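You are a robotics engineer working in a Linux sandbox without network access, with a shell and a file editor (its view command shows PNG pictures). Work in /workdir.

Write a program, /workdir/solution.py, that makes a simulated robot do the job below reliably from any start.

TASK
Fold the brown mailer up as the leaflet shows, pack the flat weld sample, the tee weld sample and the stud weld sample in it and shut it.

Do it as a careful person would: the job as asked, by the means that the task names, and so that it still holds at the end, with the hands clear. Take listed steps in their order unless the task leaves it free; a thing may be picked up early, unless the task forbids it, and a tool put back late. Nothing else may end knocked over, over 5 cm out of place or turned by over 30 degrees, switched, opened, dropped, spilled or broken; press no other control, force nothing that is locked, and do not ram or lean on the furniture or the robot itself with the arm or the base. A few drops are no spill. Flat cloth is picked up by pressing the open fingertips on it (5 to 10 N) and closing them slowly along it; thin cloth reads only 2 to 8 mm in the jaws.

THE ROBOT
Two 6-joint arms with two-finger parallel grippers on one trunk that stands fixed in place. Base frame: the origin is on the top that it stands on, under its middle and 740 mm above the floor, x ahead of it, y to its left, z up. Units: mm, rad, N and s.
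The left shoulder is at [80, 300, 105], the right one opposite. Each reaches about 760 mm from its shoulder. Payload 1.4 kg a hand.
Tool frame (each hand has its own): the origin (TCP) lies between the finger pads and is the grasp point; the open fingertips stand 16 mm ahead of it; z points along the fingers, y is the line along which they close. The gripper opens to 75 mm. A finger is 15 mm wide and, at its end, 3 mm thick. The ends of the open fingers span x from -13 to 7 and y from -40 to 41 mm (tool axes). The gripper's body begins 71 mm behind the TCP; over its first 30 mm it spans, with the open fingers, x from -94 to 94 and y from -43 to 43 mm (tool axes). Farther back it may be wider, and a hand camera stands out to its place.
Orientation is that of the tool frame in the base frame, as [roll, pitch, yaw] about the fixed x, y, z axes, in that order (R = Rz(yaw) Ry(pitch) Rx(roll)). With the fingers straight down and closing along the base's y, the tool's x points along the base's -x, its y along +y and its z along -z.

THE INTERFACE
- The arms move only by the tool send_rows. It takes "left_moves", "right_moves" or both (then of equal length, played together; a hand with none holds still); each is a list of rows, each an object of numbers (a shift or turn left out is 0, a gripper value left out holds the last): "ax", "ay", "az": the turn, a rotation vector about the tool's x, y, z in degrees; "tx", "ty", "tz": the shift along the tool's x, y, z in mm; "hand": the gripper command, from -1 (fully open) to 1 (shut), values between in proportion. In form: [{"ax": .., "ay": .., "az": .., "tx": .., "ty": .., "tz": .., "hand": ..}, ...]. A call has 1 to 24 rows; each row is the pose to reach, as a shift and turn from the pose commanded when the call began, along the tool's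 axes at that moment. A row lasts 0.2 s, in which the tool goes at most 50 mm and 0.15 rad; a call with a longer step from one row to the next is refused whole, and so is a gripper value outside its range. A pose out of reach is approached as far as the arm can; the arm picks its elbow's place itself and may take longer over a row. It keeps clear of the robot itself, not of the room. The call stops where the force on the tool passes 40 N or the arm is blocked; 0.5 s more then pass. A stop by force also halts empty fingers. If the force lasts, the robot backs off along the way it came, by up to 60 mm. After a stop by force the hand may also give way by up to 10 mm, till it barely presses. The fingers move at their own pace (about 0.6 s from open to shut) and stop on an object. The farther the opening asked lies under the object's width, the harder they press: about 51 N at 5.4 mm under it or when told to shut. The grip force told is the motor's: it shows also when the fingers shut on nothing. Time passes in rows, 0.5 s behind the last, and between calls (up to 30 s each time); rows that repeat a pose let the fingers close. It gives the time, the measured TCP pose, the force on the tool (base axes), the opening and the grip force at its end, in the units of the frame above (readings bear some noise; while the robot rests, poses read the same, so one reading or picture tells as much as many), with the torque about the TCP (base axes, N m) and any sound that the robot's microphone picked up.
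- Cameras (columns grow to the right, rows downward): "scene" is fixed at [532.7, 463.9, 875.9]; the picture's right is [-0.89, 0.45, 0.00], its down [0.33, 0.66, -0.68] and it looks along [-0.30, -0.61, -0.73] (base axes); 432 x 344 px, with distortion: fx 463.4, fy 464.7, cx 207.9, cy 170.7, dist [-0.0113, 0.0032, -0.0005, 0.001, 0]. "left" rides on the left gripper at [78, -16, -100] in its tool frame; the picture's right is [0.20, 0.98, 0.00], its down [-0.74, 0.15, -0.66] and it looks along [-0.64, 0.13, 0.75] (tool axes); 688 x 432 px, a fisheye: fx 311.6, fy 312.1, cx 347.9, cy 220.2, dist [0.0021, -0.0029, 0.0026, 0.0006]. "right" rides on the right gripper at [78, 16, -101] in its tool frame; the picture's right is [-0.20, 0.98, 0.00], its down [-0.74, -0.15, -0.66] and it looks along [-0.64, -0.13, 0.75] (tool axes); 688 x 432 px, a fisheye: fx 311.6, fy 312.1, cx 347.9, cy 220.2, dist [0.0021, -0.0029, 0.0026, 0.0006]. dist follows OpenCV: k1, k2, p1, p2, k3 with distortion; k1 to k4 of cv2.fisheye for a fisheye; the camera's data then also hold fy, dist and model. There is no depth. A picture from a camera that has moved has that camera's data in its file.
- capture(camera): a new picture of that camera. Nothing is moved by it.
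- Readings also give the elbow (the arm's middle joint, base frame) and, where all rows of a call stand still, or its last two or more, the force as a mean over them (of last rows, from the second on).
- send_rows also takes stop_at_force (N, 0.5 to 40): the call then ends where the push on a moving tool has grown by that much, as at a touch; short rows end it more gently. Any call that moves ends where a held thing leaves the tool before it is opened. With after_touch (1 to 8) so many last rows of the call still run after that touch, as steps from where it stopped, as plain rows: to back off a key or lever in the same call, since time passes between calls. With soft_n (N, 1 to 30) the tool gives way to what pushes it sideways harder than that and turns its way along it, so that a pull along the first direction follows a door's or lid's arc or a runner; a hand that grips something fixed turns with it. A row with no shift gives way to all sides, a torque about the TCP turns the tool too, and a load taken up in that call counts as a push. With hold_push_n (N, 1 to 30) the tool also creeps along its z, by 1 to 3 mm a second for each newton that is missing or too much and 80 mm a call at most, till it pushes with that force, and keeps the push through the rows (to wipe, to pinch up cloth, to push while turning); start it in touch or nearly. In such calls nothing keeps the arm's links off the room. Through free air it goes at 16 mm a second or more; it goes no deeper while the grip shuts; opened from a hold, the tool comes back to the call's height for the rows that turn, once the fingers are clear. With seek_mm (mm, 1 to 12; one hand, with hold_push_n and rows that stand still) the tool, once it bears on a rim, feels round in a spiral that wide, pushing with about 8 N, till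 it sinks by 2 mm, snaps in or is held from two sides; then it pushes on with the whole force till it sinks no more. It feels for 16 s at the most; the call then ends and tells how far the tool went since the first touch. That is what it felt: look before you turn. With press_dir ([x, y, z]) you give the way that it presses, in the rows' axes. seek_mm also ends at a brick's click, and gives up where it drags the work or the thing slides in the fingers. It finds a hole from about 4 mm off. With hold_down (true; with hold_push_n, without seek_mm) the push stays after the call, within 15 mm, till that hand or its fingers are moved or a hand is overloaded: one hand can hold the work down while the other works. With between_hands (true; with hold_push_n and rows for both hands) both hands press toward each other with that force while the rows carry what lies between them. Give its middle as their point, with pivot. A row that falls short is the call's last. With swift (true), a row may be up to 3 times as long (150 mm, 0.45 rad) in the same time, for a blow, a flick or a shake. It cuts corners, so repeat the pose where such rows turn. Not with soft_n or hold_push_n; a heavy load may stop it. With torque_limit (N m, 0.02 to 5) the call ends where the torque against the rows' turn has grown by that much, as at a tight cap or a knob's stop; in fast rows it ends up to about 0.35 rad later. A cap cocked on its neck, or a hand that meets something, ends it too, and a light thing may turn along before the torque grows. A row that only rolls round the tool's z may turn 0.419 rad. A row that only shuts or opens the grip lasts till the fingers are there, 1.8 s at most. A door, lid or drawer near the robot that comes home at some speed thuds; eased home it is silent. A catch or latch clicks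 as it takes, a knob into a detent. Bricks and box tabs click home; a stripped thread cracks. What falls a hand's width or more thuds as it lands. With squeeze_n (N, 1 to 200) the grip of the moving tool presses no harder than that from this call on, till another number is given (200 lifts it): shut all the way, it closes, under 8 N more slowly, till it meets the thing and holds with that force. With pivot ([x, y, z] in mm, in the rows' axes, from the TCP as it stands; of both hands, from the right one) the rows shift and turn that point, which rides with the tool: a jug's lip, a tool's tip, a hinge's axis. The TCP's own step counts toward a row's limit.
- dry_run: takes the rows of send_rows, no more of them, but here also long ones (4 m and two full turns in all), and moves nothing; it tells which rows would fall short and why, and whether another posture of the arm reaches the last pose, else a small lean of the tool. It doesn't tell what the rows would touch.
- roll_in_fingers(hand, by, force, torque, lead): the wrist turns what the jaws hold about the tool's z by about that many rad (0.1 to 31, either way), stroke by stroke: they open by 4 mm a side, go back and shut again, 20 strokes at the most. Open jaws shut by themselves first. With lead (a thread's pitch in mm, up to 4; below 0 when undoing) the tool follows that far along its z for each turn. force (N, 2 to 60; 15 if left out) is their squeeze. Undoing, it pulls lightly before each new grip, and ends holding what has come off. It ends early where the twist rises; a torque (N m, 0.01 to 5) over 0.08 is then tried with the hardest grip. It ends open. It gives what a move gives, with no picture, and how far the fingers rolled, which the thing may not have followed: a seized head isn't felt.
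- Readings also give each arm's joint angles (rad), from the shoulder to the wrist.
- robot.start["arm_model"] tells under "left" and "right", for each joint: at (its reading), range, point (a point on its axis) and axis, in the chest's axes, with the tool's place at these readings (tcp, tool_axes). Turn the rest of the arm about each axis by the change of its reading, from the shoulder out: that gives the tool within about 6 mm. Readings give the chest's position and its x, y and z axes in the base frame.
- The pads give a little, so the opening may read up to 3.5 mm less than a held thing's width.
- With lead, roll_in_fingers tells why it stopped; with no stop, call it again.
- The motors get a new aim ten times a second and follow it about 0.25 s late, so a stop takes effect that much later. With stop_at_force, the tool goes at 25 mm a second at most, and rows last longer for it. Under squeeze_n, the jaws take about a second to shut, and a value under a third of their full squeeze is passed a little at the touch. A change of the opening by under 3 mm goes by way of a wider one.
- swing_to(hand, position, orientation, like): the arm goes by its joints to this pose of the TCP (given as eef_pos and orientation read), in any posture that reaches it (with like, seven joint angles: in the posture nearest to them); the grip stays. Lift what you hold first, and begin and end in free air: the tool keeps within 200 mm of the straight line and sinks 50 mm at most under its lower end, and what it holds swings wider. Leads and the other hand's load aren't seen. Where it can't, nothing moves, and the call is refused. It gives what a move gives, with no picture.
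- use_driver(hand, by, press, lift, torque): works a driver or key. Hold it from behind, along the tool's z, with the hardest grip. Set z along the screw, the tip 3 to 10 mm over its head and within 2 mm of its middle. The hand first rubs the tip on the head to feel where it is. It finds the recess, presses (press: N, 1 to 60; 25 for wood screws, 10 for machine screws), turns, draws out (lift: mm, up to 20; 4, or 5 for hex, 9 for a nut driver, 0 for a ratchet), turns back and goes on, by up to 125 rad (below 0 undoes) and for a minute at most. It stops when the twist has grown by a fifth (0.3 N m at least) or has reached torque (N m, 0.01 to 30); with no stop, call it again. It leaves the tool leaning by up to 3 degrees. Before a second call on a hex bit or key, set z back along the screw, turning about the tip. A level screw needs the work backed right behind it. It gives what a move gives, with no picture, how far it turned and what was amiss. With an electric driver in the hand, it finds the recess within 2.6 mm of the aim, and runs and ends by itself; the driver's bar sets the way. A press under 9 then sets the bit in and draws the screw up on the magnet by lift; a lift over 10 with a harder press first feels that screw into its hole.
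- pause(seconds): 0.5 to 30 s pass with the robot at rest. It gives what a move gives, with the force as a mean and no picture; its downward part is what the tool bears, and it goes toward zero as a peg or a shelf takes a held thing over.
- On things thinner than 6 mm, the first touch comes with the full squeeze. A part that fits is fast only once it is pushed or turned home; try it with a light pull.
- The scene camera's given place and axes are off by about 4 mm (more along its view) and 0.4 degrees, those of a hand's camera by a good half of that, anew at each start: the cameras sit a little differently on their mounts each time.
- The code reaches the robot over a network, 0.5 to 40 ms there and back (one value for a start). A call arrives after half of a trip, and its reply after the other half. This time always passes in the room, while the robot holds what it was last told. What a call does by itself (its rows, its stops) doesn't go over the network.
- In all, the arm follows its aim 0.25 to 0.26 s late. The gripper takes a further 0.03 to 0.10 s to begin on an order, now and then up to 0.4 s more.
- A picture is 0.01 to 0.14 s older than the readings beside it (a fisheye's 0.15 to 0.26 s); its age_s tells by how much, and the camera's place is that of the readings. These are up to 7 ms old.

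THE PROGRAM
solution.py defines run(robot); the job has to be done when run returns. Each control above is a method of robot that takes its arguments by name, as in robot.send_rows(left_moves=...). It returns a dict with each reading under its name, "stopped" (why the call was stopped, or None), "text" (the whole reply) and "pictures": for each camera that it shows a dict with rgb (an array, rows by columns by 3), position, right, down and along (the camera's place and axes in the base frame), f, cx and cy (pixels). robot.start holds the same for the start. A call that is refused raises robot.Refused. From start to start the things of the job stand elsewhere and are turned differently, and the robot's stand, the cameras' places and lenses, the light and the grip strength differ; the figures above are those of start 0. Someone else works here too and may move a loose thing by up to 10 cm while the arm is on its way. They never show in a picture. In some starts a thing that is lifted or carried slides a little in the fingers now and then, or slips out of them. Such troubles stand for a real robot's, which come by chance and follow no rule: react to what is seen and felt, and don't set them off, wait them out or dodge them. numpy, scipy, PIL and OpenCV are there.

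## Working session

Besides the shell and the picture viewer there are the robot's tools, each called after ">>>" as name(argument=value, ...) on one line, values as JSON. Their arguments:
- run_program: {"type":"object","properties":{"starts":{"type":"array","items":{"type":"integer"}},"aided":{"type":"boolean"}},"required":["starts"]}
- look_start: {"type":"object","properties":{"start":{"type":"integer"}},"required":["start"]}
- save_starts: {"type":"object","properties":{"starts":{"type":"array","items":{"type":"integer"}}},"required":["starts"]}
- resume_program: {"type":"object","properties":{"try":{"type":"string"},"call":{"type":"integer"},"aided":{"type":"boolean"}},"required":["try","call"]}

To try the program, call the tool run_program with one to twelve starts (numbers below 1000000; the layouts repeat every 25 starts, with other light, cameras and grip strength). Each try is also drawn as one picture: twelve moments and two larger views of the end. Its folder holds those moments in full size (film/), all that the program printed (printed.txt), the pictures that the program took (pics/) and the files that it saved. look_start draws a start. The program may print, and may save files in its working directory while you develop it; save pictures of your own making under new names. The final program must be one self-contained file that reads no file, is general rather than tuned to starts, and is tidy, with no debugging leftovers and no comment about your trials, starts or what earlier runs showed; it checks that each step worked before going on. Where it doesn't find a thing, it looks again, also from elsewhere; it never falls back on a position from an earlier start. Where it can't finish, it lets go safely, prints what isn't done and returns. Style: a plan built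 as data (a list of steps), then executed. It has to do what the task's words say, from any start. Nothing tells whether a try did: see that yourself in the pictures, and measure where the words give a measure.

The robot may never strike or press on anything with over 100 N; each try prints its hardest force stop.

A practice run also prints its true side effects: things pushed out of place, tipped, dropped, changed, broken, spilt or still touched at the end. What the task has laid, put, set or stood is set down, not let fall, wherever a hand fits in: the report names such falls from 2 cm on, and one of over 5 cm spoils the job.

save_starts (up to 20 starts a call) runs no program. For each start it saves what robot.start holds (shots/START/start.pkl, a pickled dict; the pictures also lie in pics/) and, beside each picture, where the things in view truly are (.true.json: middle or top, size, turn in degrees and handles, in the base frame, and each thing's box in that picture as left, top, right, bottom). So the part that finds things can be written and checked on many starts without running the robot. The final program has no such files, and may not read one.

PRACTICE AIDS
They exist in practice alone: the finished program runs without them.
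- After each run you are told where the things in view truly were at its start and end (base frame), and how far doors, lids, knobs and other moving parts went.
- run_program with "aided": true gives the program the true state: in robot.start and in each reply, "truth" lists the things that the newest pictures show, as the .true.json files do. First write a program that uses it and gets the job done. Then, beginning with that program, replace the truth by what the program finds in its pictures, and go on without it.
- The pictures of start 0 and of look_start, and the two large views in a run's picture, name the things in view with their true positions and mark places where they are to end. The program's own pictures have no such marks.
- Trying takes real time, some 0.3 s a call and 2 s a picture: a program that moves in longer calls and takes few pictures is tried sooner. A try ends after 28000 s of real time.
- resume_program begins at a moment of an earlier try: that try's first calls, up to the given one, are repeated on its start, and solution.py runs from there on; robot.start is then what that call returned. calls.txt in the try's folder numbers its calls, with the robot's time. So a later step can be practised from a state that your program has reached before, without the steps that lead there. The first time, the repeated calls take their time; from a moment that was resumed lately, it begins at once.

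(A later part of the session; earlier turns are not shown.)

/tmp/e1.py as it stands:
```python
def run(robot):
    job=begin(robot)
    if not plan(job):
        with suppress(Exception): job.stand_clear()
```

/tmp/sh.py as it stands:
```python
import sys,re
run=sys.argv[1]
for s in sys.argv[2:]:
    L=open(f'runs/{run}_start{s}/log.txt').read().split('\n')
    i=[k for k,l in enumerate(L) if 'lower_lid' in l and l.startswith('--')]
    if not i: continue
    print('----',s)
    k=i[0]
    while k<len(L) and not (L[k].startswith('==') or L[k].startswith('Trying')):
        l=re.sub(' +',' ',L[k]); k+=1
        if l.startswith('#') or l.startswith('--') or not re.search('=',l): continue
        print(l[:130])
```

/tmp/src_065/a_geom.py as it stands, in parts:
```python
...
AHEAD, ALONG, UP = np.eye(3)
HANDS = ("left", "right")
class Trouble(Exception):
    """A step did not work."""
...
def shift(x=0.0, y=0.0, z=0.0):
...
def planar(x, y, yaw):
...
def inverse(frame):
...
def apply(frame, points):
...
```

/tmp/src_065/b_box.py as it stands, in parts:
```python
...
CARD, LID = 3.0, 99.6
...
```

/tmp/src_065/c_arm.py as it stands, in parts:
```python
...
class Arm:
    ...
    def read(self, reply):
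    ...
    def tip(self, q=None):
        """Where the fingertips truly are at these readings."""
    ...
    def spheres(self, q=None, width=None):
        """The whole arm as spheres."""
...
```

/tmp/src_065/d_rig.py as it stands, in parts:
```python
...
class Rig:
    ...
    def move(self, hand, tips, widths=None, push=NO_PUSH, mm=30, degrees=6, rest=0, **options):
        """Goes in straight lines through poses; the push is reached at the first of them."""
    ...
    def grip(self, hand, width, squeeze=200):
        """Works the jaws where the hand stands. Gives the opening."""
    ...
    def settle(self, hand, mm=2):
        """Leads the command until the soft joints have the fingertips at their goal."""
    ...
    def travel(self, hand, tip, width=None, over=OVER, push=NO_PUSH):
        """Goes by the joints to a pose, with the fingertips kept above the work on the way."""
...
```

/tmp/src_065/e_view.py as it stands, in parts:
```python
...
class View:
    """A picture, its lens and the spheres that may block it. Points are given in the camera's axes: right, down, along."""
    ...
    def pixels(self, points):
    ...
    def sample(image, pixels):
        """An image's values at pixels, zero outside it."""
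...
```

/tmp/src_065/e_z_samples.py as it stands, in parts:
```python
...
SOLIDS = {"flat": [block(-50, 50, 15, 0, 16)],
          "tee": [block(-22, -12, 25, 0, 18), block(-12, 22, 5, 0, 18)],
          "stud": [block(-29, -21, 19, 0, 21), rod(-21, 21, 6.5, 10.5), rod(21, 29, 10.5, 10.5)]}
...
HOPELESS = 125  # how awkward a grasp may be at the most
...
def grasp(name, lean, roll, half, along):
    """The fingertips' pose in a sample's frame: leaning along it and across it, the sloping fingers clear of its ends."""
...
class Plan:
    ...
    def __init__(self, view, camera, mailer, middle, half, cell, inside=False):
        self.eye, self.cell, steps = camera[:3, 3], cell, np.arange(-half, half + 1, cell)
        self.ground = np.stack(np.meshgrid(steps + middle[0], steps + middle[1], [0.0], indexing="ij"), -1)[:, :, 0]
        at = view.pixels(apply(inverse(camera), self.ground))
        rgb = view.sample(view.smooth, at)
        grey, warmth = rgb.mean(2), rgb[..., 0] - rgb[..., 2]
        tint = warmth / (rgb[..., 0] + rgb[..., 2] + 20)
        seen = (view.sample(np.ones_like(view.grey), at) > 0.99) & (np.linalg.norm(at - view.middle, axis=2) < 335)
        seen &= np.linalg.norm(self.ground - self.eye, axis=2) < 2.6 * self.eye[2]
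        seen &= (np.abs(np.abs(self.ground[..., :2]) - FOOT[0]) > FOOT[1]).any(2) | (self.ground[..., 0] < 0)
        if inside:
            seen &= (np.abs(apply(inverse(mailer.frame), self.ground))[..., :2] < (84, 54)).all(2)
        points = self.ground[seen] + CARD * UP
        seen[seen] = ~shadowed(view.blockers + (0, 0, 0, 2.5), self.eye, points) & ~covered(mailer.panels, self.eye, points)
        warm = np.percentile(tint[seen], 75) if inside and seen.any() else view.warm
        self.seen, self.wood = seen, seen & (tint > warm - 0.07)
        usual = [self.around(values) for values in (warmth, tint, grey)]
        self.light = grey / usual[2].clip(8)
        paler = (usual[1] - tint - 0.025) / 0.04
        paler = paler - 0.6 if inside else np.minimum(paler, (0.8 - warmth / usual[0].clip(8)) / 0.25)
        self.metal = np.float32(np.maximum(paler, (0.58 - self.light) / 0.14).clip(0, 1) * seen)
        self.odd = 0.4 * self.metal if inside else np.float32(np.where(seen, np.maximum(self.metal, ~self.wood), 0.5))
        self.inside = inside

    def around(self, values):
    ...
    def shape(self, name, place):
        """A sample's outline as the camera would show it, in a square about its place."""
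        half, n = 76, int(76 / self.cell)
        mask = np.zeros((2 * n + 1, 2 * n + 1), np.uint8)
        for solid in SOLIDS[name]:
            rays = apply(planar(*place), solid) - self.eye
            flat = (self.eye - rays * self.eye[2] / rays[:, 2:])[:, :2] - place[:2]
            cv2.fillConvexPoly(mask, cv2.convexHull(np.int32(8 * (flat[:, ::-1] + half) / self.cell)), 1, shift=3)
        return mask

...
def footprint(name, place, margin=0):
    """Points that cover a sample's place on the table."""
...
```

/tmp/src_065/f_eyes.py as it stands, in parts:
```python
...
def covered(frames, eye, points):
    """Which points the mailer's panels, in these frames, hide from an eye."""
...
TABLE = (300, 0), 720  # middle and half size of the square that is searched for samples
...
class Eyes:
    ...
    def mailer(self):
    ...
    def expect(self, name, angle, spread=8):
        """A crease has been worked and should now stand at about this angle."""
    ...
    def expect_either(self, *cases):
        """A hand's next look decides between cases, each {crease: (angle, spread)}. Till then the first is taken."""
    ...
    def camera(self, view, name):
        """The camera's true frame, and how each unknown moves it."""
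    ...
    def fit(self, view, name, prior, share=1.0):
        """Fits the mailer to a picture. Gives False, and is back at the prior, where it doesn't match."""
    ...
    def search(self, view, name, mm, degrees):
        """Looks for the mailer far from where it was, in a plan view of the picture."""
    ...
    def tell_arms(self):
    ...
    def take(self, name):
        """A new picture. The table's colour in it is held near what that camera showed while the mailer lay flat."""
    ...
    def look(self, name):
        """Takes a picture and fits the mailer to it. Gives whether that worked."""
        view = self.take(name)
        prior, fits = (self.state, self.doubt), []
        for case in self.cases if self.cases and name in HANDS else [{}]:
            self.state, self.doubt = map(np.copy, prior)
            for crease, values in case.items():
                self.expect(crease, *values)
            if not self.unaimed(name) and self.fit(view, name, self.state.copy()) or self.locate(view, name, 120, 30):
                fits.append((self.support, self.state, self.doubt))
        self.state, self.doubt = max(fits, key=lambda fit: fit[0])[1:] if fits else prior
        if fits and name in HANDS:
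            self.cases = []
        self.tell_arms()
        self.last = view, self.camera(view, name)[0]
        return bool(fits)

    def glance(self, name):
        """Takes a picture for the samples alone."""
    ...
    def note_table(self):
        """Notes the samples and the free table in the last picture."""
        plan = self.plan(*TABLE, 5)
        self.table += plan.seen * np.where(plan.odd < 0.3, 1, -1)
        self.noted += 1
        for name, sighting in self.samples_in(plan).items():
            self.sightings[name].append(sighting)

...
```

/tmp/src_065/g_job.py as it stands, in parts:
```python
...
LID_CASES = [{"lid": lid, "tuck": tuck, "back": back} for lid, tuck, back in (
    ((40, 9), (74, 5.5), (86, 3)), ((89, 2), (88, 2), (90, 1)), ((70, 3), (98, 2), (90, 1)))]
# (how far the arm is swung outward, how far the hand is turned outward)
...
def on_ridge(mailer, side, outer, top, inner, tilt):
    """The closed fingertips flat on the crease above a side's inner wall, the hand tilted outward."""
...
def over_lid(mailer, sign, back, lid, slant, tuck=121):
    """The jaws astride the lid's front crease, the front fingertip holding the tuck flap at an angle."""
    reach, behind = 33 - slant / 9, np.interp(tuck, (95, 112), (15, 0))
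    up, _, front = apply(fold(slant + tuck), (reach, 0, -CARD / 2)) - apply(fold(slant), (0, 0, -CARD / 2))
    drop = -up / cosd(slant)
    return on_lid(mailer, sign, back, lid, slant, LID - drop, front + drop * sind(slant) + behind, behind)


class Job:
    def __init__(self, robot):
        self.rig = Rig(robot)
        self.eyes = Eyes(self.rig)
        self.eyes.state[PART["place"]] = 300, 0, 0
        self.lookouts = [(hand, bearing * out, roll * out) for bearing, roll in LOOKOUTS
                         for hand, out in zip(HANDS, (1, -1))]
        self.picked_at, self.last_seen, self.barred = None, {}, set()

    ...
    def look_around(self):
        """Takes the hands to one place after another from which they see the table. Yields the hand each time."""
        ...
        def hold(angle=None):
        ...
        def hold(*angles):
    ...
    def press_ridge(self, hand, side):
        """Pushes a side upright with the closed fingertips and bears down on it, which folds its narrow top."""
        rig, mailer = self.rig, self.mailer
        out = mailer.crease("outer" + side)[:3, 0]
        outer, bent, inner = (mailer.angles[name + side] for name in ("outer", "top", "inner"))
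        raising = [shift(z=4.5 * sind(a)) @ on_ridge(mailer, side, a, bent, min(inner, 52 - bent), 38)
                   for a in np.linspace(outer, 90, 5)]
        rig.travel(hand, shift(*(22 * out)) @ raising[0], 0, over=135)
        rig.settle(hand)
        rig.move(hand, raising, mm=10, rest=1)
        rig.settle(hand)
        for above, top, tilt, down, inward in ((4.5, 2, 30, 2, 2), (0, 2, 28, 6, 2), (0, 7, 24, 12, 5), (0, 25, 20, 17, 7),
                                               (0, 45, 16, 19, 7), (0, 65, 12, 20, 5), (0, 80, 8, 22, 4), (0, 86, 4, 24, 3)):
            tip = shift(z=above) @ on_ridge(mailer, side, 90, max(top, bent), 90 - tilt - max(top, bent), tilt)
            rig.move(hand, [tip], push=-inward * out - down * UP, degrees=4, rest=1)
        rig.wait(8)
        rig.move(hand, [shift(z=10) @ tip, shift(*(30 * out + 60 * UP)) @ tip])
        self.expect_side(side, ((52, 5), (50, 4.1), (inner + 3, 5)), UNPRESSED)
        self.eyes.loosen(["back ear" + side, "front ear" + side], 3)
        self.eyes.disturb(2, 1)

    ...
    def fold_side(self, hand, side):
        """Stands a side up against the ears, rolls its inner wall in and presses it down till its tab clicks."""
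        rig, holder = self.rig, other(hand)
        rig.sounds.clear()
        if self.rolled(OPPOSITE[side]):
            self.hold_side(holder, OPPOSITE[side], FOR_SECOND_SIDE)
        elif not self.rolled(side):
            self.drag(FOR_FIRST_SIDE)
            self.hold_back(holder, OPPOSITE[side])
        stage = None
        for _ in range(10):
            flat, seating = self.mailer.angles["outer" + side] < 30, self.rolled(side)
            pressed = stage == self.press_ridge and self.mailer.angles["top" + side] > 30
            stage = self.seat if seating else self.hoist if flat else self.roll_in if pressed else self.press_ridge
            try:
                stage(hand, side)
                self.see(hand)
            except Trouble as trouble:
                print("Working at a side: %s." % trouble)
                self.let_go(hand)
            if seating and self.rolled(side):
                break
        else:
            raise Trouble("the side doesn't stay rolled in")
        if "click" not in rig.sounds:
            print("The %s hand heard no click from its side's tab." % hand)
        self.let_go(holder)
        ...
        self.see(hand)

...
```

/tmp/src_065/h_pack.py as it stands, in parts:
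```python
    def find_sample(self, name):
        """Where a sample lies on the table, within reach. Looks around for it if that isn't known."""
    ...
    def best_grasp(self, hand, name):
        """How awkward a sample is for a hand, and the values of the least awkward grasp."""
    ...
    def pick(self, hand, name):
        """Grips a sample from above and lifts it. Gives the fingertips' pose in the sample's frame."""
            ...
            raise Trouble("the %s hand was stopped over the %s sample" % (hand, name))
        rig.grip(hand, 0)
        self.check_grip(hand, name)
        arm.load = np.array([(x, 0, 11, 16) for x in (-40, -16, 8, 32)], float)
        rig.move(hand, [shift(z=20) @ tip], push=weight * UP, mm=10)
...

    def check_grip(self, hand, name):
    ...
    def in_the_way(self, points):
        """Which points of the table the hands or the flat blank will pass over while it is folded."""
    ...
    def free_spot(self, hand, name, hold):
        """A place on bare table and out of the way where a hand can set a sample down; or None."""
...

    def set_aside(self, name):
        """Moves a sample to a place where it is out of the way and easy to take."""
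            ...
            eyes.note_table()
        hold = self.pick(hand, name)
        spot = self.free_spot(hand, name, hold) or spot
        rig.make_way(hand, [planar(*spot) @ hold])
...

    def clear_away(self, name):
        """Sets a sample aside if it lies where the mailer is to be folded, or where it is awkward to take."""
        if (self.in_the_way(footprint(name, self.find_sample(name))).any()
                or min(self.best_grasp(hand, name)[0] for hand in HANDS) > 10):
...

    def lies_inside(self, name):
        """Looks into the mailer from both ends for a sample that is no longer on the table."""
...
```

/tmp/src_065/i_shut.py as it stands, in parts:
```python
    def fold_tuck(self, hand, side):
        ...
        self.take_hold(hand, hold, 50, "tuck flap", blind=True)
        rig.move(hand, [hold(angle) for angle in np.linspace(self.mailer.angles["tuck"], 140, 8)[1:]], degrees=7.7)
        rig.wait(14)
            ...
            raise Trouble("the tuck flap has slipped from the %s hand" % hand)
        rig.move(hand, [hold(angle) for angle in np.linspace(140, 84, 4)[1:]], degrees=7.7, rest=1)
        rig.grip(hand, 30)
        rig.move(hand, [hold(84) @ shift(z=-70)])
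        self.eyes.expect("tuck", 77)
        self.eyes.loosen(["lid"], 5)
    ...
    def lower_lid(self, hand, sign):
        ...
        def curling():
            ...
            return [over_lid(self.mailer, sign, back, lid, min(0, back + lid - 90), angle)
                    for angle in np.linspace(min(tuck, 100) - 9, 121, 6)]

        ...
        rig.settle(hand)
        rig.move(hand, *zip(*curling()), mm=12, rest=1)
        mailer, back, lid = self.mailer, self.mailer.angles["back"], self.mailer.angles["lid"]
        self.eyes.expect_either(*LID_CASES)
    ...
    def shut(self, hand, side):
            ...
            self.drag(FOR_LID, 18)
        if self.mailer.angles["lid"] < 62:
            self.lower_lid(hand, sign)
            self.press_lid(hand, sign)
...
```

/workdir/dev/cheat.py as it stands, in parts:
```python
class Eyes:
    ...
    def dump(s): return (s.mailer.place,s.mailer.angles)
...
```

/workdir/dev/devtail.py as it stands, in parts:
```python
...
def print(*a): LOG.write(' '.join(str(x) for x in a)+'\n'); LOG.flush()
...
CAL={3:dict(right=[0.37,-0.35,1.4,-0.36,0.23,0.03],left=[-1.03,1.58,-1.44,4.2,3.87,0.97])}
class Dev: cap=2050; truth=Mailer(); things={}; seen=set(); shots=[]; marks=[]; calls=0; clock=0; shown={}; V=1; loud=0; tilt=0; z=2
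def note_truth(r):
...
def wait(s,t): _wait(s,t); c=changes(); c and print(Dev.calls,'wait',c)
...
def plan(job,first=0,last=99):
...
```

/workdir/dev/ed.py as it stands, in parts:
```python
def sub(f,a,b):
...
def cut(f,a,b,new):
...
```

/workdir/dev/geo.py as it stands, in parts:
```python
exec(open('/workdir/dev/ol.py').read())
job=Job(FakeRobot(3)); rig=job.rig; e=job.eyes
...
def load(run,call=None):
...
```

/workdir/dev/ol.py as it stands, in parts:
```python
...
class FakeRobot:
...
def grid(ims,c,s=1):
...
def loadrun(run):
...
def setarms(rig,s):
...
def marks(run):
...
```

View /tmp/m.png

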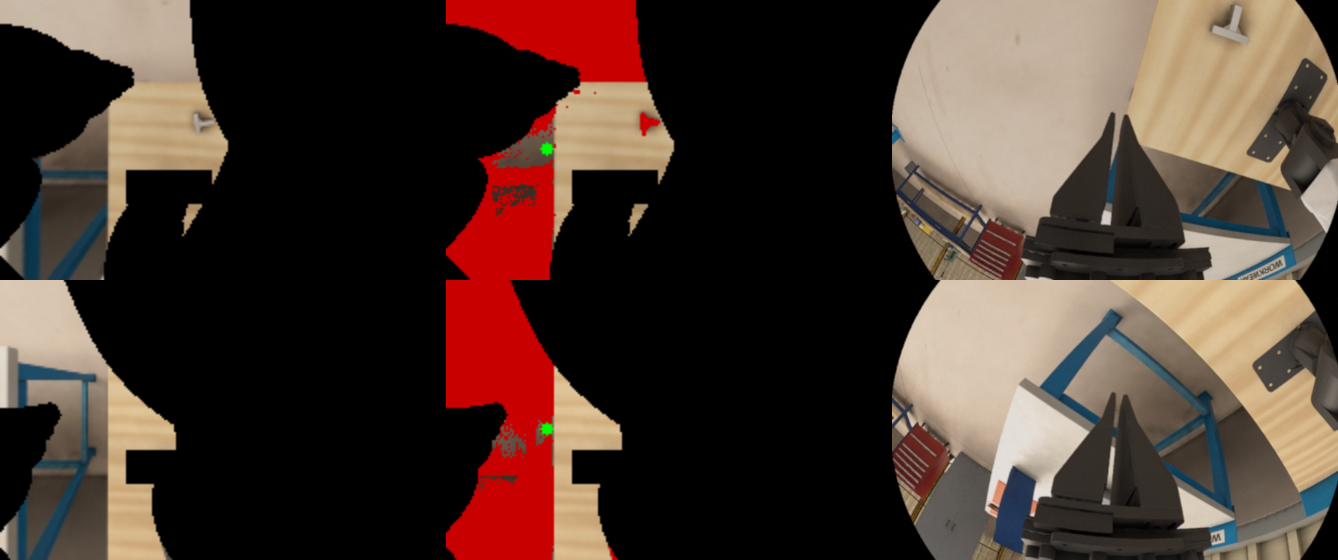

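```bash
cd /workdir && cat > /tmp/t7.py <<'E'
exec(open('/workdir/dev/ol.py').read())
import re,multiprocessing as mp
def one(run):
    st,S=loadrun(run); L=open(f'/workdir/runs/{run}/log.txt').read()
    m=re.search(r'== (\d+) 5 clear',L); end=int(m.group(1)) if m else 200
    M=list(marks(run)); job=Job(FakeRobot(st)); out=[]
    for s in S:
        if s['call']<=min(end,130) and s['cam']!='scene':
            setarms(job.rig,s); job.eyes.state=s.get('post',s['prior'])[0].copy(); job.eyes.tell_arms()
            if job.rig.arms[s['cam']].tip()[2,3]<100: continue
            v=View(s['pic'],job.rig.spheres()); v.warm=s.get('warm',v.warm); job.eyes.last=v,job.eyes.camera(v,s['cam'])[0]
            p=job.eyes.plan(*TABLE,5)
            rgb=v.sample(v.smooth,v.pixels(apply(inverse(job.eyes.last[1]),p.ground)))
            out.append(dict(rgb=rgb.astype(np.float16),seen=p.seen,odd=p.odd,wood=p.wood,warm=v.warm))
    return run,out
runs=[d.split('/')[-1] for d in sorted(glob.glob('/workdir/runs/06[45]_start*'))]+['063_start%d'%n for n in (10,11,14,18,4,6,8)]
with mp.Pool(4) as P: R=dict(P.map(one,runs))
pickle.dump(R,open('/tmp/plans.pkl','wb')); print({k:len(v) for k,v in R.items()})
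E
nproc; time python3 /tmp/t7.py
cat > /tmp/t8.py <<'E'
exec(open('/workdir/dev/ol.py').read())
R=pickle.load(open('/tmp/plans.pkl','rb')); ims=[]
for run,P in R.items():
    old=0;new=0
    for p in P:
        rgb=p['rgb'].astype(np.float32); grey=rgb.mean(2); tint=(rgb[...,0]-rgb[...,2])/(rgb[...,0]+rgb[...,2]+20)
        old=old+p['seen']*np.where(p['odd']<.3,1,-1)
        if not p['wood'].any(): continue
        sure=(tint>p['warm']-0.04)|(grey>0.85*np.percentile(grey[p['wood']],75))
        new=new+p['seen']*np.where(p['odd']<.3,sure,-1)
    im=np.zeros(old.shape+(3,),np.uint8); im[old<0]=(0,0,120); im[old>0]=(0,220,220); im[new>0]=(200,200,200)
    im=im[60:190][::-1,::-1].copy(); cv2.putText(im,run[2]+run[9:],(2,12),0,.45,(255,255,255)); ims.append(im)
grid(ims,5,1)
E
python3 /tmp/t8.py
```

```text
2
{'064_start13': 8, '064_start15': 15, '064_start16': 18, '064_start19': 15, '064_start2': 19, '064_start20': 15, '064_start21': 18, '064_start23': 19, '064_start24': 11, '064_start3': 9, '064_start7': 14, '064_start9': 21, '065_start0': 16, '065_start1': 16, '065_start12': 13, '065_start13': 13, '065_start15': 15, '065_start17': 22, '065_start2': 18, '065_start20': 15, '065_start21': 23, '065_start24': 32, '065_start3': 9, '065_start5': 15, '063_start10': 25, '063_start11': 16, '063_start14': 8, '063_start18': 17, '063_start4': 9, '063_start6': 13, '063_start8': 23}
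real	1m8.370s
user	1m53.400s
sys	0m8.289s
```

View /tmp/m.png

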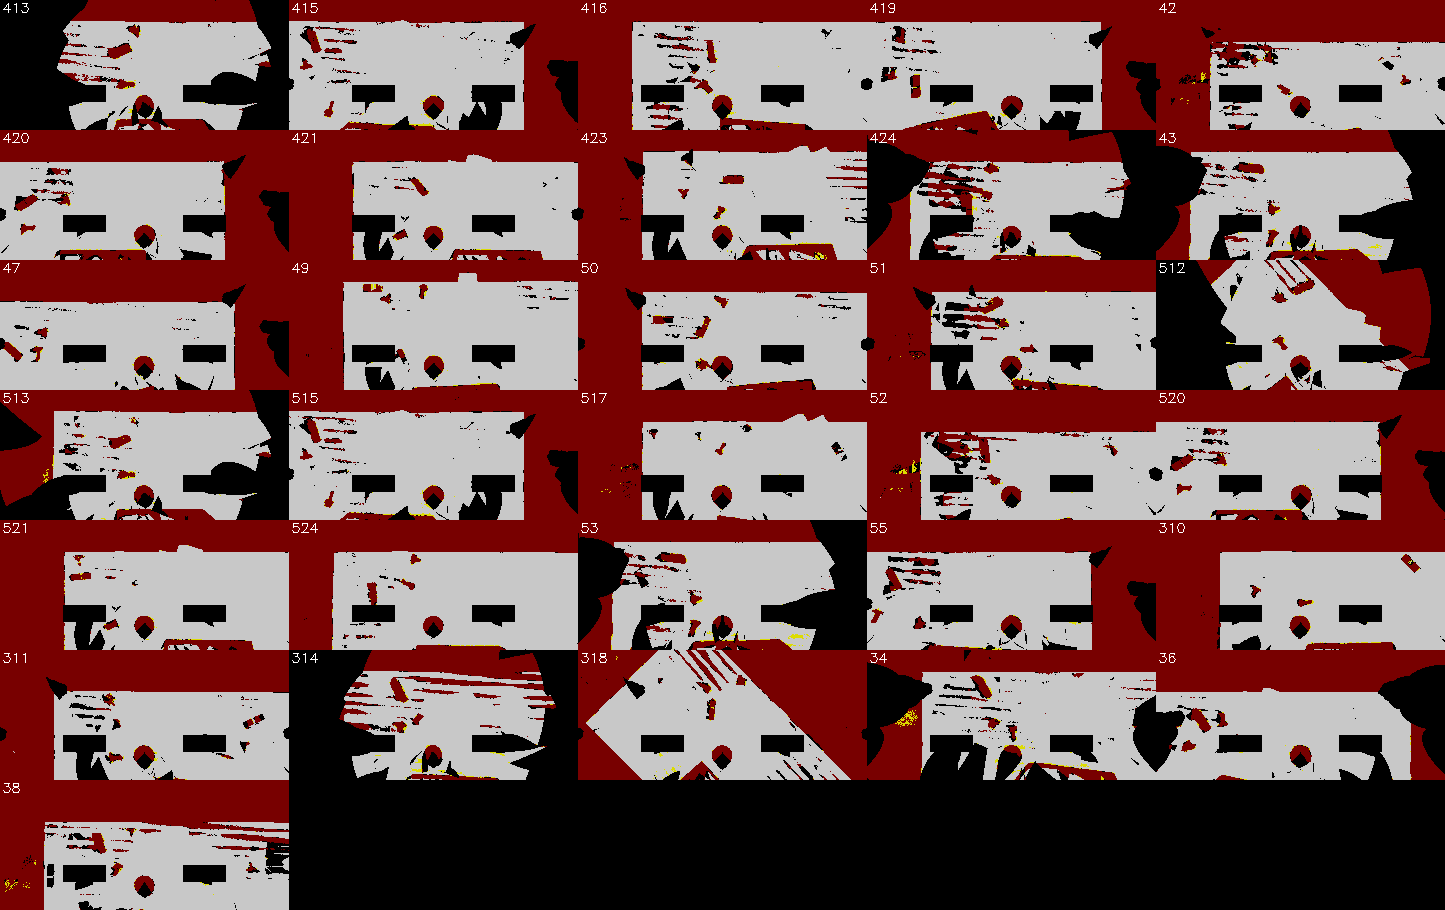

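```bash
cd /workdir && python3 - <<'E'
exec(open('dev/ed.py').read())
# 1 press_ridge
cut('g_job.py','        raising = [shift(z=4.5','        rig.wait(8)\n','''        higher = shift(z=2.5 * min(self.missed_ridges, 2))
        raising = [higher @ on_ridge(mailer, side, a, bent, min(inner, 52 - bent), 38) for a in np.linspace(outer, 90, 5)]
        rig.travel(hand, shift(*(22 * out)) @ raising[0], 0, over=135)
        rig.settle(hand)
        rig.move(hand, raising, mm=10, rest=1)
        rig.settle(hand)
        for top, tilt, down, inward in ((2, 30, 6, 2), (7, 24, 12, 5), (25, 20, 17, 7), (45, 16, 19, 7),
                                        (65, 12, 20, 5), (80, 8, 22, 4), (86, 4, 24, 3)):
            tip = higher @ on_ridge(mailer, side, 90, max(top, bent), 90 - tilt - max(top, bent), tilt)
            rig.move(hand, [tip], push=-inward * out - down * UP, degrees=4, rest=1)
''')
sub('g_job.py','''        stage = None
        for _ in range(10):
''','''        stage, self.missed_ridges = None, 0
        for _ in range(10):
''')
sub('g_job.py','''            stage = self.seat if''','''            self.missed_ridges += stage == self.press_ridge and not pressed
            stage = self.seat if''')
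sub('g_job.py','self.picked_at, self.last_seen, self.barred = None, {}, set()','self.picked_at, self.last_seen, self.barred, self.missed_ridges = None, {}, set(), 0')
# 2 lid curl
sub('g_job.py','np.interp(tuck, (95, 112), (15, 0))','np.interp(tuck, (113, 121), (18, 0))')
sub('i_shut.py','for angle in np.linspace(min(tuck, 100) - 9, 121, 6)]','for angle in (*np.linspace(min(tuck, 100) - 14, 113, 5), 121)]')
sub('i_shut.py','''        rig.move(hand, *zip(*curling()), mm=12, rest=1)
''','''        for part in (curling()[:-1], curling()[-1:]):
            rig.move(hand, *zip(*part), mm=12, rest=1)
''')
# 3 tuck set
sub('i_shut.py','angles["tuck"], 140, 8)','angles["tuck"], 133, 8)')
sub('i_shut.py','np.linspace(140, 84, 4)','np.linspace(133, 80, 4)')
sub('i_shut.py','hold(84) @ shift','hold(80) @ shift')
sub('i_shut.py','expect("tuck", 77)','expect("tuck", 72)')
E
python3 /tmp/sh.py 065 1 3 12 13 | cut -c1-170 | head -150
```

```text
---- 1
1084 r 19,55,151 e -4,2,12 F 5,3,12 w31.0/1 lid=-3 tuck=104 
1085 r 26,-17,128 e -10,-5,11 F -1,-1,8 w30.8/0 M266,10,-68 lid=49 tuck=75 tee@36,-21,12/-90/t0 
1086 r 26,-17,128 e 6,1,-7 F 0,3,4 w31.2/1 back=87 tuck=90 
1088 r 26,-17,128 e 4,0,-5 F 0,2,0 w31.2/0 tuck=88 
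1089 r 24,-39,103 e 3,-4,-7 F 2,4,4 w31.2/0 back=91 lid=65 tuck=75 
1091 r 24,-39,103 e 1,-2,-3 F 3,-5,0 w31.0/0 lid=62 tuck=80 
1092 r 24,-39,103 e 1,0,-1 F 0,3,2 w31.0/0 tuck=85 
1093 r 23,-49,75 e 0,-1,-3 F 2,4,2 w31.0/0 lid=77 tuck=82 
1094 r 18,-75,85 e 10,15,-9 F 0,-4,0 w52.0/1 M270,11,-66 lid=82 tuck=72 
1097 r 18,-75,85 e 0,-3,-1 F 0,2,0 w52.0/0 lid=79 
1098 r 17,-81,67 e 3,-20,-4 F 1,0,4 w64.0/0 lid=69 tuck=80 
1099 r 17,-81,67 e 9,-21,-12 F 0,2,2 w64.0/0 back=89 lid=65 tuck=86 
1101 r 17,-81,75 e -3,-9,2 F 1,-1,-3 w64.0/0 lid=50 tuck=91 
1102 r 17,-81,165 e 2,11,-3 F -2,0,-2 w64.0/0 back=84 lid=37 tuck=68 
---- 3
870 r 22,55,151 e -4,1,13 F 5,2,11 w31.1/0 lid=-2 tuck=104 
871 r 31,-13,128 e -13,-6,14 F -2,-3,9 w30.8/0 M254,13,-66 lid=46 tuck=72 tee@39,-22,12/-91/t0 
872 r 31,-13,128 e 4,1,-5 F -1,-1,4 w31.3/1 lid=49 tuck=91 
875 r 29,-35,103 e 5,-5,-6 F 1,4,4 w31.1/0 back=89 lid=67 tuck=76 
876 r 29,-35,103 e 3,-3,-5 F 4,-3,0 w31.1/0 tuck=80 
877 r 29,-35,103 e 2,-2,-3 F 2,-1,1 w31.2/0 lid=64 tuck=83 
879 r 27,-45,75 e -3,-2,3 F 3,1,4 w31.1/0 lid=76 tuck=81 
882 r 27,-45,75 e -2,0,1 F 2,-4,-1 w31.2/0 front=90 
883 r 24,-66,85 e 5,5,-5 F -1,-3,1 w51.9/0 lid=82 tuck=71 
885 r 23,-73,67 e 0,-9,2 F 8,0,15 w63.8/0 back=91 lid=87 tuck=42 top-=91 
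886 r 23,-73,67 e 1,-9,0 F 4,-2,16 w63.8/0 tuck=39 
887 wait tuck=35
888 r 25,-73,75 e -4,-4,4 F 1,2,-2 w63.9/0 lid=84 tuck=54 
889 r 25,-73,165 e -3,5,3 F -1,-2,-2 w63.8/0 lid=54 
---- 12
891 r 19,57,151 e -1,-3,0 F 2,6,5 w31.4/0 lid=2 tuck=124 
892 r 19,4,128 e -2,5,1 F 2,5,6 w29.4/3 back=91 lid=22 tuck=129 
893 r 19,9,128 e -1,3,0 F -1,5,2 w29.3/2 M239,-4,-74 lid=20 tuck=133 
894 r 18,-8,103 e 0,-9,-4 F 0,2,3 w34.4/1 M234,-7,-75 lid=51 tuck=126 
895 r 19,-7,103 e 1,-3,-4 F 1,-5,2 w32.2/1 tuck=134 top-=90 
896 r 18,-4,103 e 1,1,-1 F -1,3,2 w32.2/1 M229,-9,-71 lid=42 tuck=140 top+=90 inner+=90 flat@-7,31,12/179/t0 tee@-47,-13,12/-91/t0
897 r 17,-14,75 e 1,1,1 F 0,1,5 w29.9/4 lid=66 tuck=143 
898 r 17,-33,85 e 2,10,-2 F -1,-2,2 w52.4/1 tuck=105 inner-=90 
899 r 18,-28,85 e 1,4,-1 F -1,1,0 w52.6/0 M224,-11,-74 lid=68 
901 r 19,-24,67 e 6,-15,-1 F 7,2,17 w63.4/0 M215,-15,-79 lid=92 tuck=88 
904 r 19,-24,75 e 2,-11,-1 F 2,-2,-2 w63.5/0 lid=87 tuck=93 
905 r 19,-24,165 e -3,4,0 F 1,2,-3 w63.5/0 lid=84 tuck=95 
911 r 25,-58,67 e 6,-11,-4 F 8,1,16 w63.2/0 M216,-11,-80 lid=92 tuck=88 
914 r 25,-58,75 e 0,-3,-3 F 2,1,-3 w63.5/0 lid=88 tuck=92 
915 r 25,-58,165 e -5,5,0 F 1,2,-2 w63.5/0 lid=84 tuck=95 
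---- 13
860 r 19,57,151 e -1,-3,3 F 1,4,5 w31.4/0 lid=2 tuck=121 
861 r 19,7,128 e -5,5,4 F 1,3,5 w35.3/0 back=91 lid=17 tuck=124 
862 r 20,8,128 e -4,4,3 F -1,5,6 w31.7/3 tuck=128 
863 r 20,8,128 e -2,4,2 F -3,6,6 w32.0/3 lid=20 
865 r 16,-12,103 e 1,-10,-5 F -2,5,3 w31.7/3 M237,-6,-73 lid=55 tuck=120 
868 r 11,-19,103 e 9,2,-1 F -1,-6,0 w31.4/1 M244,-7,-69 lid=53 
869 r 11,-19,103 e 6,1,-3 F 2,1,5 w31.4/1 tuck=122 
870 r 10,-30,75 e 6,2,-4 F 1,1,6 w31.4/1 front=88 lid=76 
873 r 11,-30,75 e 2,1,-2 F 3,-3,1 w31.7/2 tuck=120 
874 r 11,-51,85 e 5,8,-6 F -1,-3,0 w52.1/0 lid=80 tuck=97 
878 r 11,-58,67 e 3,-14,-2 F 2,-1,9 w64.0/0 lid=93 tuck=86 
```

```bash
cd /workdir && python3 - <<'E'
exec(open('dev/ed.py').read())
sub('f_eyes.py','''        self.state, self.doubt = max(fits, key=lambda fit: fit[0])[1:] if fits else prior
''','''        self.support, self.state, self.doubt = max(fits, key=lambda fit: fit[0], default=(0, *prior))
''')
sub('g_job.py','((40, 9), (74, 5.5), (86, 3)), ((89, 2), (88, 2), (90, 1)), ((70, 3), (98, 2), (90, 1)))]','((40, 9), (72, 5.5), (86, 3)), ((89, 2), (88, 2), (89, 3)), ((70, 3), (98, 2), (88, 3)))]')
E
cat > /tmp/t9.py <<'E'
exec(open('/workdir/dev/ol.py').read())
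import re,multiprocessing as mp
def one(run):
    L=open(f'/workdir/runs/{run}/log.txt').read(); calls=[int(c) for c in re.findall(r'-- (\d+) press_lid',L)]; out=[]
    if not calls: return out
    st,S=loadrun(run); job=Job(FakeRobot(st))
    for c in calls:
        s=next((s for s in S if s['call']>c),None)
        if s is None: continue
        setarms(job.rig,s); e=job.eyes; e.state,e.doubt=map(np.copy,s['prior'])
        v=View(s['pic'],job.rig.spheres()); e.take=lambda n: v; e.expect_either(*LID_CASES)
        ok=e.look(s['cam']); T=s['truth'][1]; a=e.mailer.angles
        out.append('%s %d %s s%d lid %d/%d tuck %d/%d back %d/%d'%(run,s['call'],ok,e.support,a['lid'],T['lid'],a['tuck'],T['tuck'],a['back'],T['back']))
    return out
runs=[d.split('/')[-1] for d in sorted(glob.glob('/workdir/runs/06[345]_start*'))]
with mp.Pool(2) as P:
    for o in P.map(one,runs): print(*o,sep='\n') if o else 0
E
time python3 /tmp/t9.py
```

```text
063_start10 962 True s142 lid 85/86 tuck 85/92 back 91/91
063_start11 976 True s170 lid 87/92 tuck 87/87 back 91/89
063_start14 847 True s145 lid 88/92 tuck 89/87 back 89/90
063_start18 893 True s179 lid 87/91 tuck 87/87 back 89/88
063_start4 845 True s109 lid 72/86 tuck 97/92 back 93/91
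063_start6 786 True s149 lid 86/93 tuck 85/85 back 89/87
063_start8 948 True s150 lid 87/93 tuck 87/85 back 90/88
064_start13 871 False s0 lid 40/53 tuck 72/61 back 86/91
064_start13 911 False s0 lid 40/45 tuck 72/77 back 86/83
064_start13 953 True s139 lid 89/90 tuck 87/88 back 85/83
064_start13 964 True s94 lid 87/88 tuck 87/89 back 84/83
064_start13 978 True s66 lid 89/90 tuck 88/88 back 89/83
064_start16 883 True s190 lid 87/92 tuck 87/87 back 90/88
064_start19 819 True s169 lid 87/93 tuck 87/85 back 90/88
064_start2 1057 True s72 lid 40/41 tuck 75/75 back 85/83
064_start2 1091 True s92 lid 40/43 tuck 77/75 back 85/83
064_start2 1124 True s81 lid 42/45 tuck 74/74 back 86/83
064_start20 807 True s113 lid 55/53 tuck 62/62 back 90/91
064_start20 840 True s83 lid 39/48 tuck 68/78 back 86/83
064_start20 874 True s123 lid 41/44 tuck 70/77 back 86/83
064_start20 918 True s117 lid 89/88 tuck 88/89 back 86/84
064_start21 904 False s0 lid 40/72 tuck 72/102 back 86/91
064_start21 914 True s163 lid 87/85 tuck 87/93 back 90/90
064_start23 871 True s192 lid 86/90 tuck 86/88 back 89/89
064_start24 867 True s61 lid 54/53 tuck 61/60 back 88/91
064_start24 901 True s126 lid 47/47 tuck 75/76 back 82/83
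064_start24 934 True s121 lid 38/43 tuck 74/74 back 87/83
064_start24 966 True s96 lid 38/44 tuck 74/75 back 87/83
064_start3 879 True s131 lid 56/53 tuck 60/60 back 89/91
064_start3 914 False s0 lid 40/42 tuck 72/72 back 86/83
064_start3 949 True s189 lid 88/91 tuck 87/86 back 86/83
064_start7 810 True s181 lid 87/92 tuck 87/87 back 89/89
065_start1 1104 False s0 lid 40/37 tuck 72/68 back 86/83
065_start1 1140 True s119 lid 88/67 tuck 87/94 back 90/83
065_start12 907 True s129 lid 77/83 tuck 82/95 back 89/91
065_start12 917 True s180 lid 86/83 tuck 86/95 back 89/90
065_start13 884 True s170 lid 88/92 tuck 87/86 back 91/89
065_start17 895 True s178 lid 86/93 tuck 86/85 back 90/89
065_start3 891 False s0 lid 40/53 tuck 72/54 back 86/91
065_start3 934 False s0 lid 40/42 tuck 72/64 back 86/83
065_start3 973 True s90 lid 41/42 tuck 68/62 back 84/83
065_start3 1005 True s187 lid 89/97 tuck 87/81 back 89/83
065_start5 806 True s146 lid 87/91 tuck 88/88 back 90/90
real	3m5.577s
user	5m35.380s
sys	0m3.039s
```

```bash
cd /workdir && python3 - <<'E'
exec(open('dev/ed.py').read())
sub('i_shut.py','''        if self.mailer.angles["lid"] < 62:
            raise Trouble("the lid has sprung open")''','''        if self.mailer.angles["lid"] < 80:
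            raise Trouble("the lid doesn't stay shut")''')
# 5 samples on the blank
sub('e_z_samples.py','''        self.inside = inside
''','''        self.shaded = (tint < warm - 0.04) & (grey < 0.85 * np.percentile(grey[self.wood], 75) if self.wood.any() else True)
        self.inside, self.panels = inside, mailer.panels

    def on_card(self, points):
        """Which points of the table have the mailer's card lying on them."""
        return covered(self.panels, self.eye, np.reshape(points, (-1, 3)) - 3 * UP).reshape(np.shape(points)[:-1])
''')
sub('e_z_samples.py','''        for solid in SOLIDS[name]:
            rays = apply(planar(*place), solid) - self.eye
''','''        frame = shift(z=CARD * self.on_card([(*place[:2], 0)])[0]) @ planar(*place)
        for solid in SOLIDS[name]:
            rays = apply(frame, solid) - self.eye
''')
sub('f_eyes.py','plan.seen * np.where(plan.odd < 0.3, 1, -1)','plan.seen * np.where(plan.odd < 0.3, ~(plan.shaded | plan.on_card(plan.ground)), -1)')
sub('h_pack.py','''        rig.grip(hand, 0)
        self.check_grip(hand, name)
''','''        if rig.grip(hand, 0) > across + 3:
            self.barred.add((hand, name, values))
        self.check_grip(hand, name)
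''')
# 6 clear_away
cut('h_pack.py','    def set_aside','        hold = self.pick(hand, name)\n        spot','''    def set_aside(self, name, needed=True):
        """Moves a sample to where it is out of the way and easy to take. If that is needed, it searches for a place."""
        rig, eyes, lookouts = self.rig, self.eyes, self.look_around()
        grasps = sorted((*self.best_grasp(hand, name), hand) for hand in HANDS)
        while True:
            spots = [(hand, self.free_spot(hand, name, grasp(name, values[0], 0, *values[2:])))
                     for cost, values, hand in grasps if cost < min(HOPELESS, grasps[0][0] + 45)]
            hand, spot = next(((hand, spot) for hand, spot in spots if spot), (None, None))
            if spot:
                break
            if not needed:
                return
            hand = next(lookouts, None)
            if not hand:
                raise Trouble("there is no free place for the %s sample" % name)
            eyes.glance(hand)
            eyes.note_table()
''')
cut('h_pack.py','        if (self.in_the_way(footprint(name, self.find','    def lies_inside','''        needed = self.in_the_way(footprint(name, self.find_sample(name))).any()
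        if needed or min(self.best_grasp(hand, name)[0] for hand in HANDS) > 10:
            self.set_aside(name, needed)

''')
E
grep -n "Trying\|pick\|samples" runs/065_start24/log.txt | head -40; sed -n 1,60p runs/065_start21/log.txt | cut -c1-150
```

```text
4:5 samples  tee 0.54 d-541,80,100 flat 0.49 d191,-108,9
6:8 samples  tee 0.61 d1,-3,3
8:11 samples  tee 0.48 d-125,19,18
10:14 samples  stud 0.69 d4,3,0
13:18 samples  stud 0.57 d2,-3,0 tee 0.59 d3,-1,3
15:21 samples  stud 0.55 d2,1,0 flat 0.66 d4,1,0
17:24 samples  stud 0.85 d2,-3,0 tee 0.54 d-449,-186,-67
19:27 samples  tee 0.46 d-433,-235,-179 flat 0.48 d236,-445,88
21:32 samples  flat 0.66 d17,3,0
22:36 samples  flat 0.73 d6,1,-2 stud 0.76 d-3,1,-2
25:40 samples  tee 0.67 d-125,35,162 flat 0.66 d2,1,-1
26:45 samples  tee 0.66 d-124,35,166 flat 0.57 d2,1,1
27:49 samples  flat 0.82 d2,1,-1 stud 0.90 d0,1,0
28:52 samples  stud 0.91 d-1,-2,-2 tee 0.86 d1,-2,1
29:55 samples  stud 0.92 d-3,-1,0 flat 0.81 d0,1,-1
30:59 samples  stud 0.66 d3,3,-2 tee 0.50 d-188,201,-14
31:62 samples 
32:65 samples  stud 0.92 d-3,-1,0 flat 0.82 d0,1,-1
33:69 samples  tee 0.48 d-430,-146,14
34:73 samples  flat 0.62 d-221,221,-3
35:77 samples 
36:80 samples  flat 0.58 d-270,220,-3
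37:83 samples  flat 0.65 d-538,-962,87
38:87 samples  stud 0.88 d0,-2,0 tee 0.78 d1,-2,3
39:92 samples  tee 0.51 d-434,-159,33
40:96 samples 
41:99 samples 
42:102 samples  tee 0.71 d-3,3,3 flat 0.60 d86,218,-3
43:105 samples 
44:108 samples  flat 0.81 d2,1,-1 tee 0.66 d0,0,3 stud 0.59 d1,1,0
45:111 samples  tee 0.63 d1,-1,3
46:115 samples  tee 0.58 d4,-3,1 stud 0.75 d3,-3,0
47:120 samples  tee 0.56 d3,0,1 flat 0.58 d-393,-61,-44
48:124 samples  flat 0.79 d2,3,-1
49:Trying to clear the flat sample away: the flat sample isn't to be seen.
55:139 samples  flat 0.79 d1,2,-1 stud 0.90 d0,1,0
56:142 samples  stud 0.90 d-1,-3,-2 tee 0.84 d1,-3,1
57:145 samples  stud 0.92 d-3,-1,0 flat 0.81 d0,1,-1
58:149 samples  stud 0.66 d1,1,-2 tee 0.49 d-189,198,-16
59:152 samples 
1 wait M266,-266,72
== 2 0 find the mailer t=1
5 look r  s224 d 0,-1,0  
5 samples  flat 0.86 d1,1,1 tee 0.46 d295,-200,-160
8 look r  s270 d 1,-1,0  
8 samples  flat 0.63 d2,5,3 tee 0.46 d298,-294,-147
11 look r  s325 d 1,-1,0  
11 samples 
== 11 1 aim the right hand t=16
15 look l  s352 d 1,0,0  
15 samples  tee 0.57 d-166,-501,33
18 look l  s303 d 1,0,0  
18 samples  flat 0.63 d-2,4,5
21 look l  s325 d 0,-1,0  
21 samples  tee 0.54 d-163,-411,31
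24 look l  s305 d 0,-1,0  
24 samples  tee 0.56 d-170,-413,-1
== 24 2 aim the left hand t=38
29 samples  flat 0.90 d-1,1,-1 tee 0.58 d-1,2,-3
32 samples  flat 0.91 d-2,1,1 tee 0.48 d286,-14,-147
35 l 300,128,24 e -1,0,-2 F 0,-1,-8 w29.8/53 flat:244,62,26/38/t0  
36 l 300,128,32 e 0,0,-4 F -1,-1,-7 w29.8/53 flat:244,63,32/38/t0  
37 l 300,128,48 e -1,-3,-4 F 0,-1,-6 w29.8/52 flat:246,61,49/38/t1  
38 l 541,198,48 e 1,-1,-1 F 3,-3,-3 w29.8/52 flat:246,317,52/96/t1  
40 l 541,198,14 e 0,2,2 F -1,0,-2 w29.8/52 flat:243,316,21/96/t1  
41 l 541,198,14 e 0,1,-1 F -1,-1,-1 w29.8/52 flat:244,317,18/95/t0  
42 l 541,198,4 e 0,1,0 F 0,1,5 w29.8/52 flat:244,317,9/95/t0  
== 44 3 clear the flat sample away t=68
48 samples  flat 0.79 d-2,-1,1
52 samples  tee 0.54 d-250,-711,-57
56 samples  flat 0.64 d2,-9,-1 tee 0.77 d1,1,-1
60 samples  tee 0.76 d0,-1,1
64 samples  tee 0.51 d-96,14,149
69 samples  tee 0.76 d0,-1,-1
73 l 350,295,6 e 0,0,1 F -1,0,6 w10.6/53 tee:89,146,10/-35/t2  
74 l 350,295,26 e -2,-2,-2 F 0,-1,-5 w9.6/52 tee:89,143,26/-35/t6  
75 l 350,295,34 e -3,-3,-3 F 0,0,-5 w9.6/52 tee:90,141,33/-35/t6  
76 l 350,295,48 e -2,-2,-2 F 0,-1,-5 w9.6/52 tee:89,143,48/-35/t6  
77 l 571,144,48 e -1,1,-1 F -2,6,-2 w9.6/53 tee:317,322,51/94/t1  
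79 l 571,144,44 e -1,1,0 F 0,5,-2 w9.6/52 tee:318,322,48/95/t1  
80 l 571,144,14 e 0,-1,1 F -1,1,1 w9.6/52 tee:320,322,19/95/t1  
81 l 571,144,4 e 0,-1,1 F 1,-3,7 w9.6/52 tee:320,322,9/95/t1  
== 83 4 clear the tee sample away t=119
87 samples  tee 0.56 d-311,-178,21
91 samples  flat 0.61 d-369,100,85
95 samples  tee 0.55 d-418,-841,162
98 samples 
101 samples  tee 0.49 d-413,-843,158 flat 0.65 d-633,-992,-5
105 samples  stud 0.85 d3,0,-1 tee 0.46 d74,-443,167
110 samples  tee 0.56 d-313,-174,31
114 samples  flat 0.69 d-3,8,1 tee 0.72 d-5,3,-3
117 samples 
120 samples  tee 0.84 d-1,2,-3
123 samples 
126 samples  flat 0.92 d-1,1,1 tee 0.81 d-1,0,-3
129 samples  tee 0.47 d65,-973,171
133 samples  tee 0.50 d-536,-440,-177
138 samples  stud 0.85 d-3,7,-1 flat 0.59 d-470,-82,44
142 samples  flat 0.78 d-2,0,1 tee 0.79 d-2,-1,-1
145 samples  tee 0.53 d-488,-887,175
```

```bash
cd /workdir; dev/mk2 < /tmp/e1.py; (time dev/fake2 24) 2>&1 | tail -8; for d in runs/065_start*; do echo $d $(stat -c %y $d/log.txt | cut -c12-19) $(stat -c %y $d/calls.txt | cut -c12-19) $(tail -1 $d/calls.txt | cut -c1-30) $(ls $d/pics/*.png | wc -l); done; ls runs/065_start5; cat runs/065_start5/printed.txt | head
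```

```text
591 21 fold the second wing t=1072 pics=71 {'gap': 35, 'pole': 92, 'table': 66, 'short': 0}
# route r 31 rows margin 3, 0.7s
627 22 shut the lid t=1167 pics=76 {'gap': 90, 'pole': 86, 'table': 60, 'short': 0}
632 23 take the hands away t=1172 pics=76 {'gap': 290, 'pole': 169, 'table': 121, 'short': 0}

real	0m47.957s
user	0m45.278s
sys	0m0.353s
runs/065_start0 05:58:43 00:00:00 906 1680.7 s send_rows 102
runs/065_start1 06:06:36 00:00:00 1145 1961.0 s send_rows 125
runs/065_start12 05:52:38 00:00:00 922 1618.2 s send_rows 109
runs/065_start13 05:50:48 00:00:00 889 1537.2 s send_rows 106
runs/065_start15 06:17:03 00:00:00 1238 2099.8 s send_rows 91
runs/065_start17 05:52:53 00:00:00 900 1595.4 s send_rows 111
runs/065_start2 05:56:49 00:00:00 920 1650.4 s send_rows 101
runs/065_start20 05:54:19 00:00:00 822 1533.2 s send_rows 90
runs/065_start21 05:26:00 00:00:00 397 659.9 s send_rows 106
runs/065_start24 05:26:26 00:00:00 409 667.1 s send_rows 103
runs/065_start3 05:58:47 00:00:00 1010 1790.2 s send_rows 123
runs/065_start5 05:50:40 00:00:00 811 1465.6 s send_rows 98
calls.txt
film
film.png
log.txt
marks.pkl
pics
printed.txt
shots.pkl
solution.py
```

```bash
cd /workdir && sed -i 's/cap=2050/cap=1900/' dev/devtail.py && dev/mk2 < /tmp/e1.py && rm -rf /tmp/src_066 && cp -r src /tmp/src_066
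```

```text
(no output)
```

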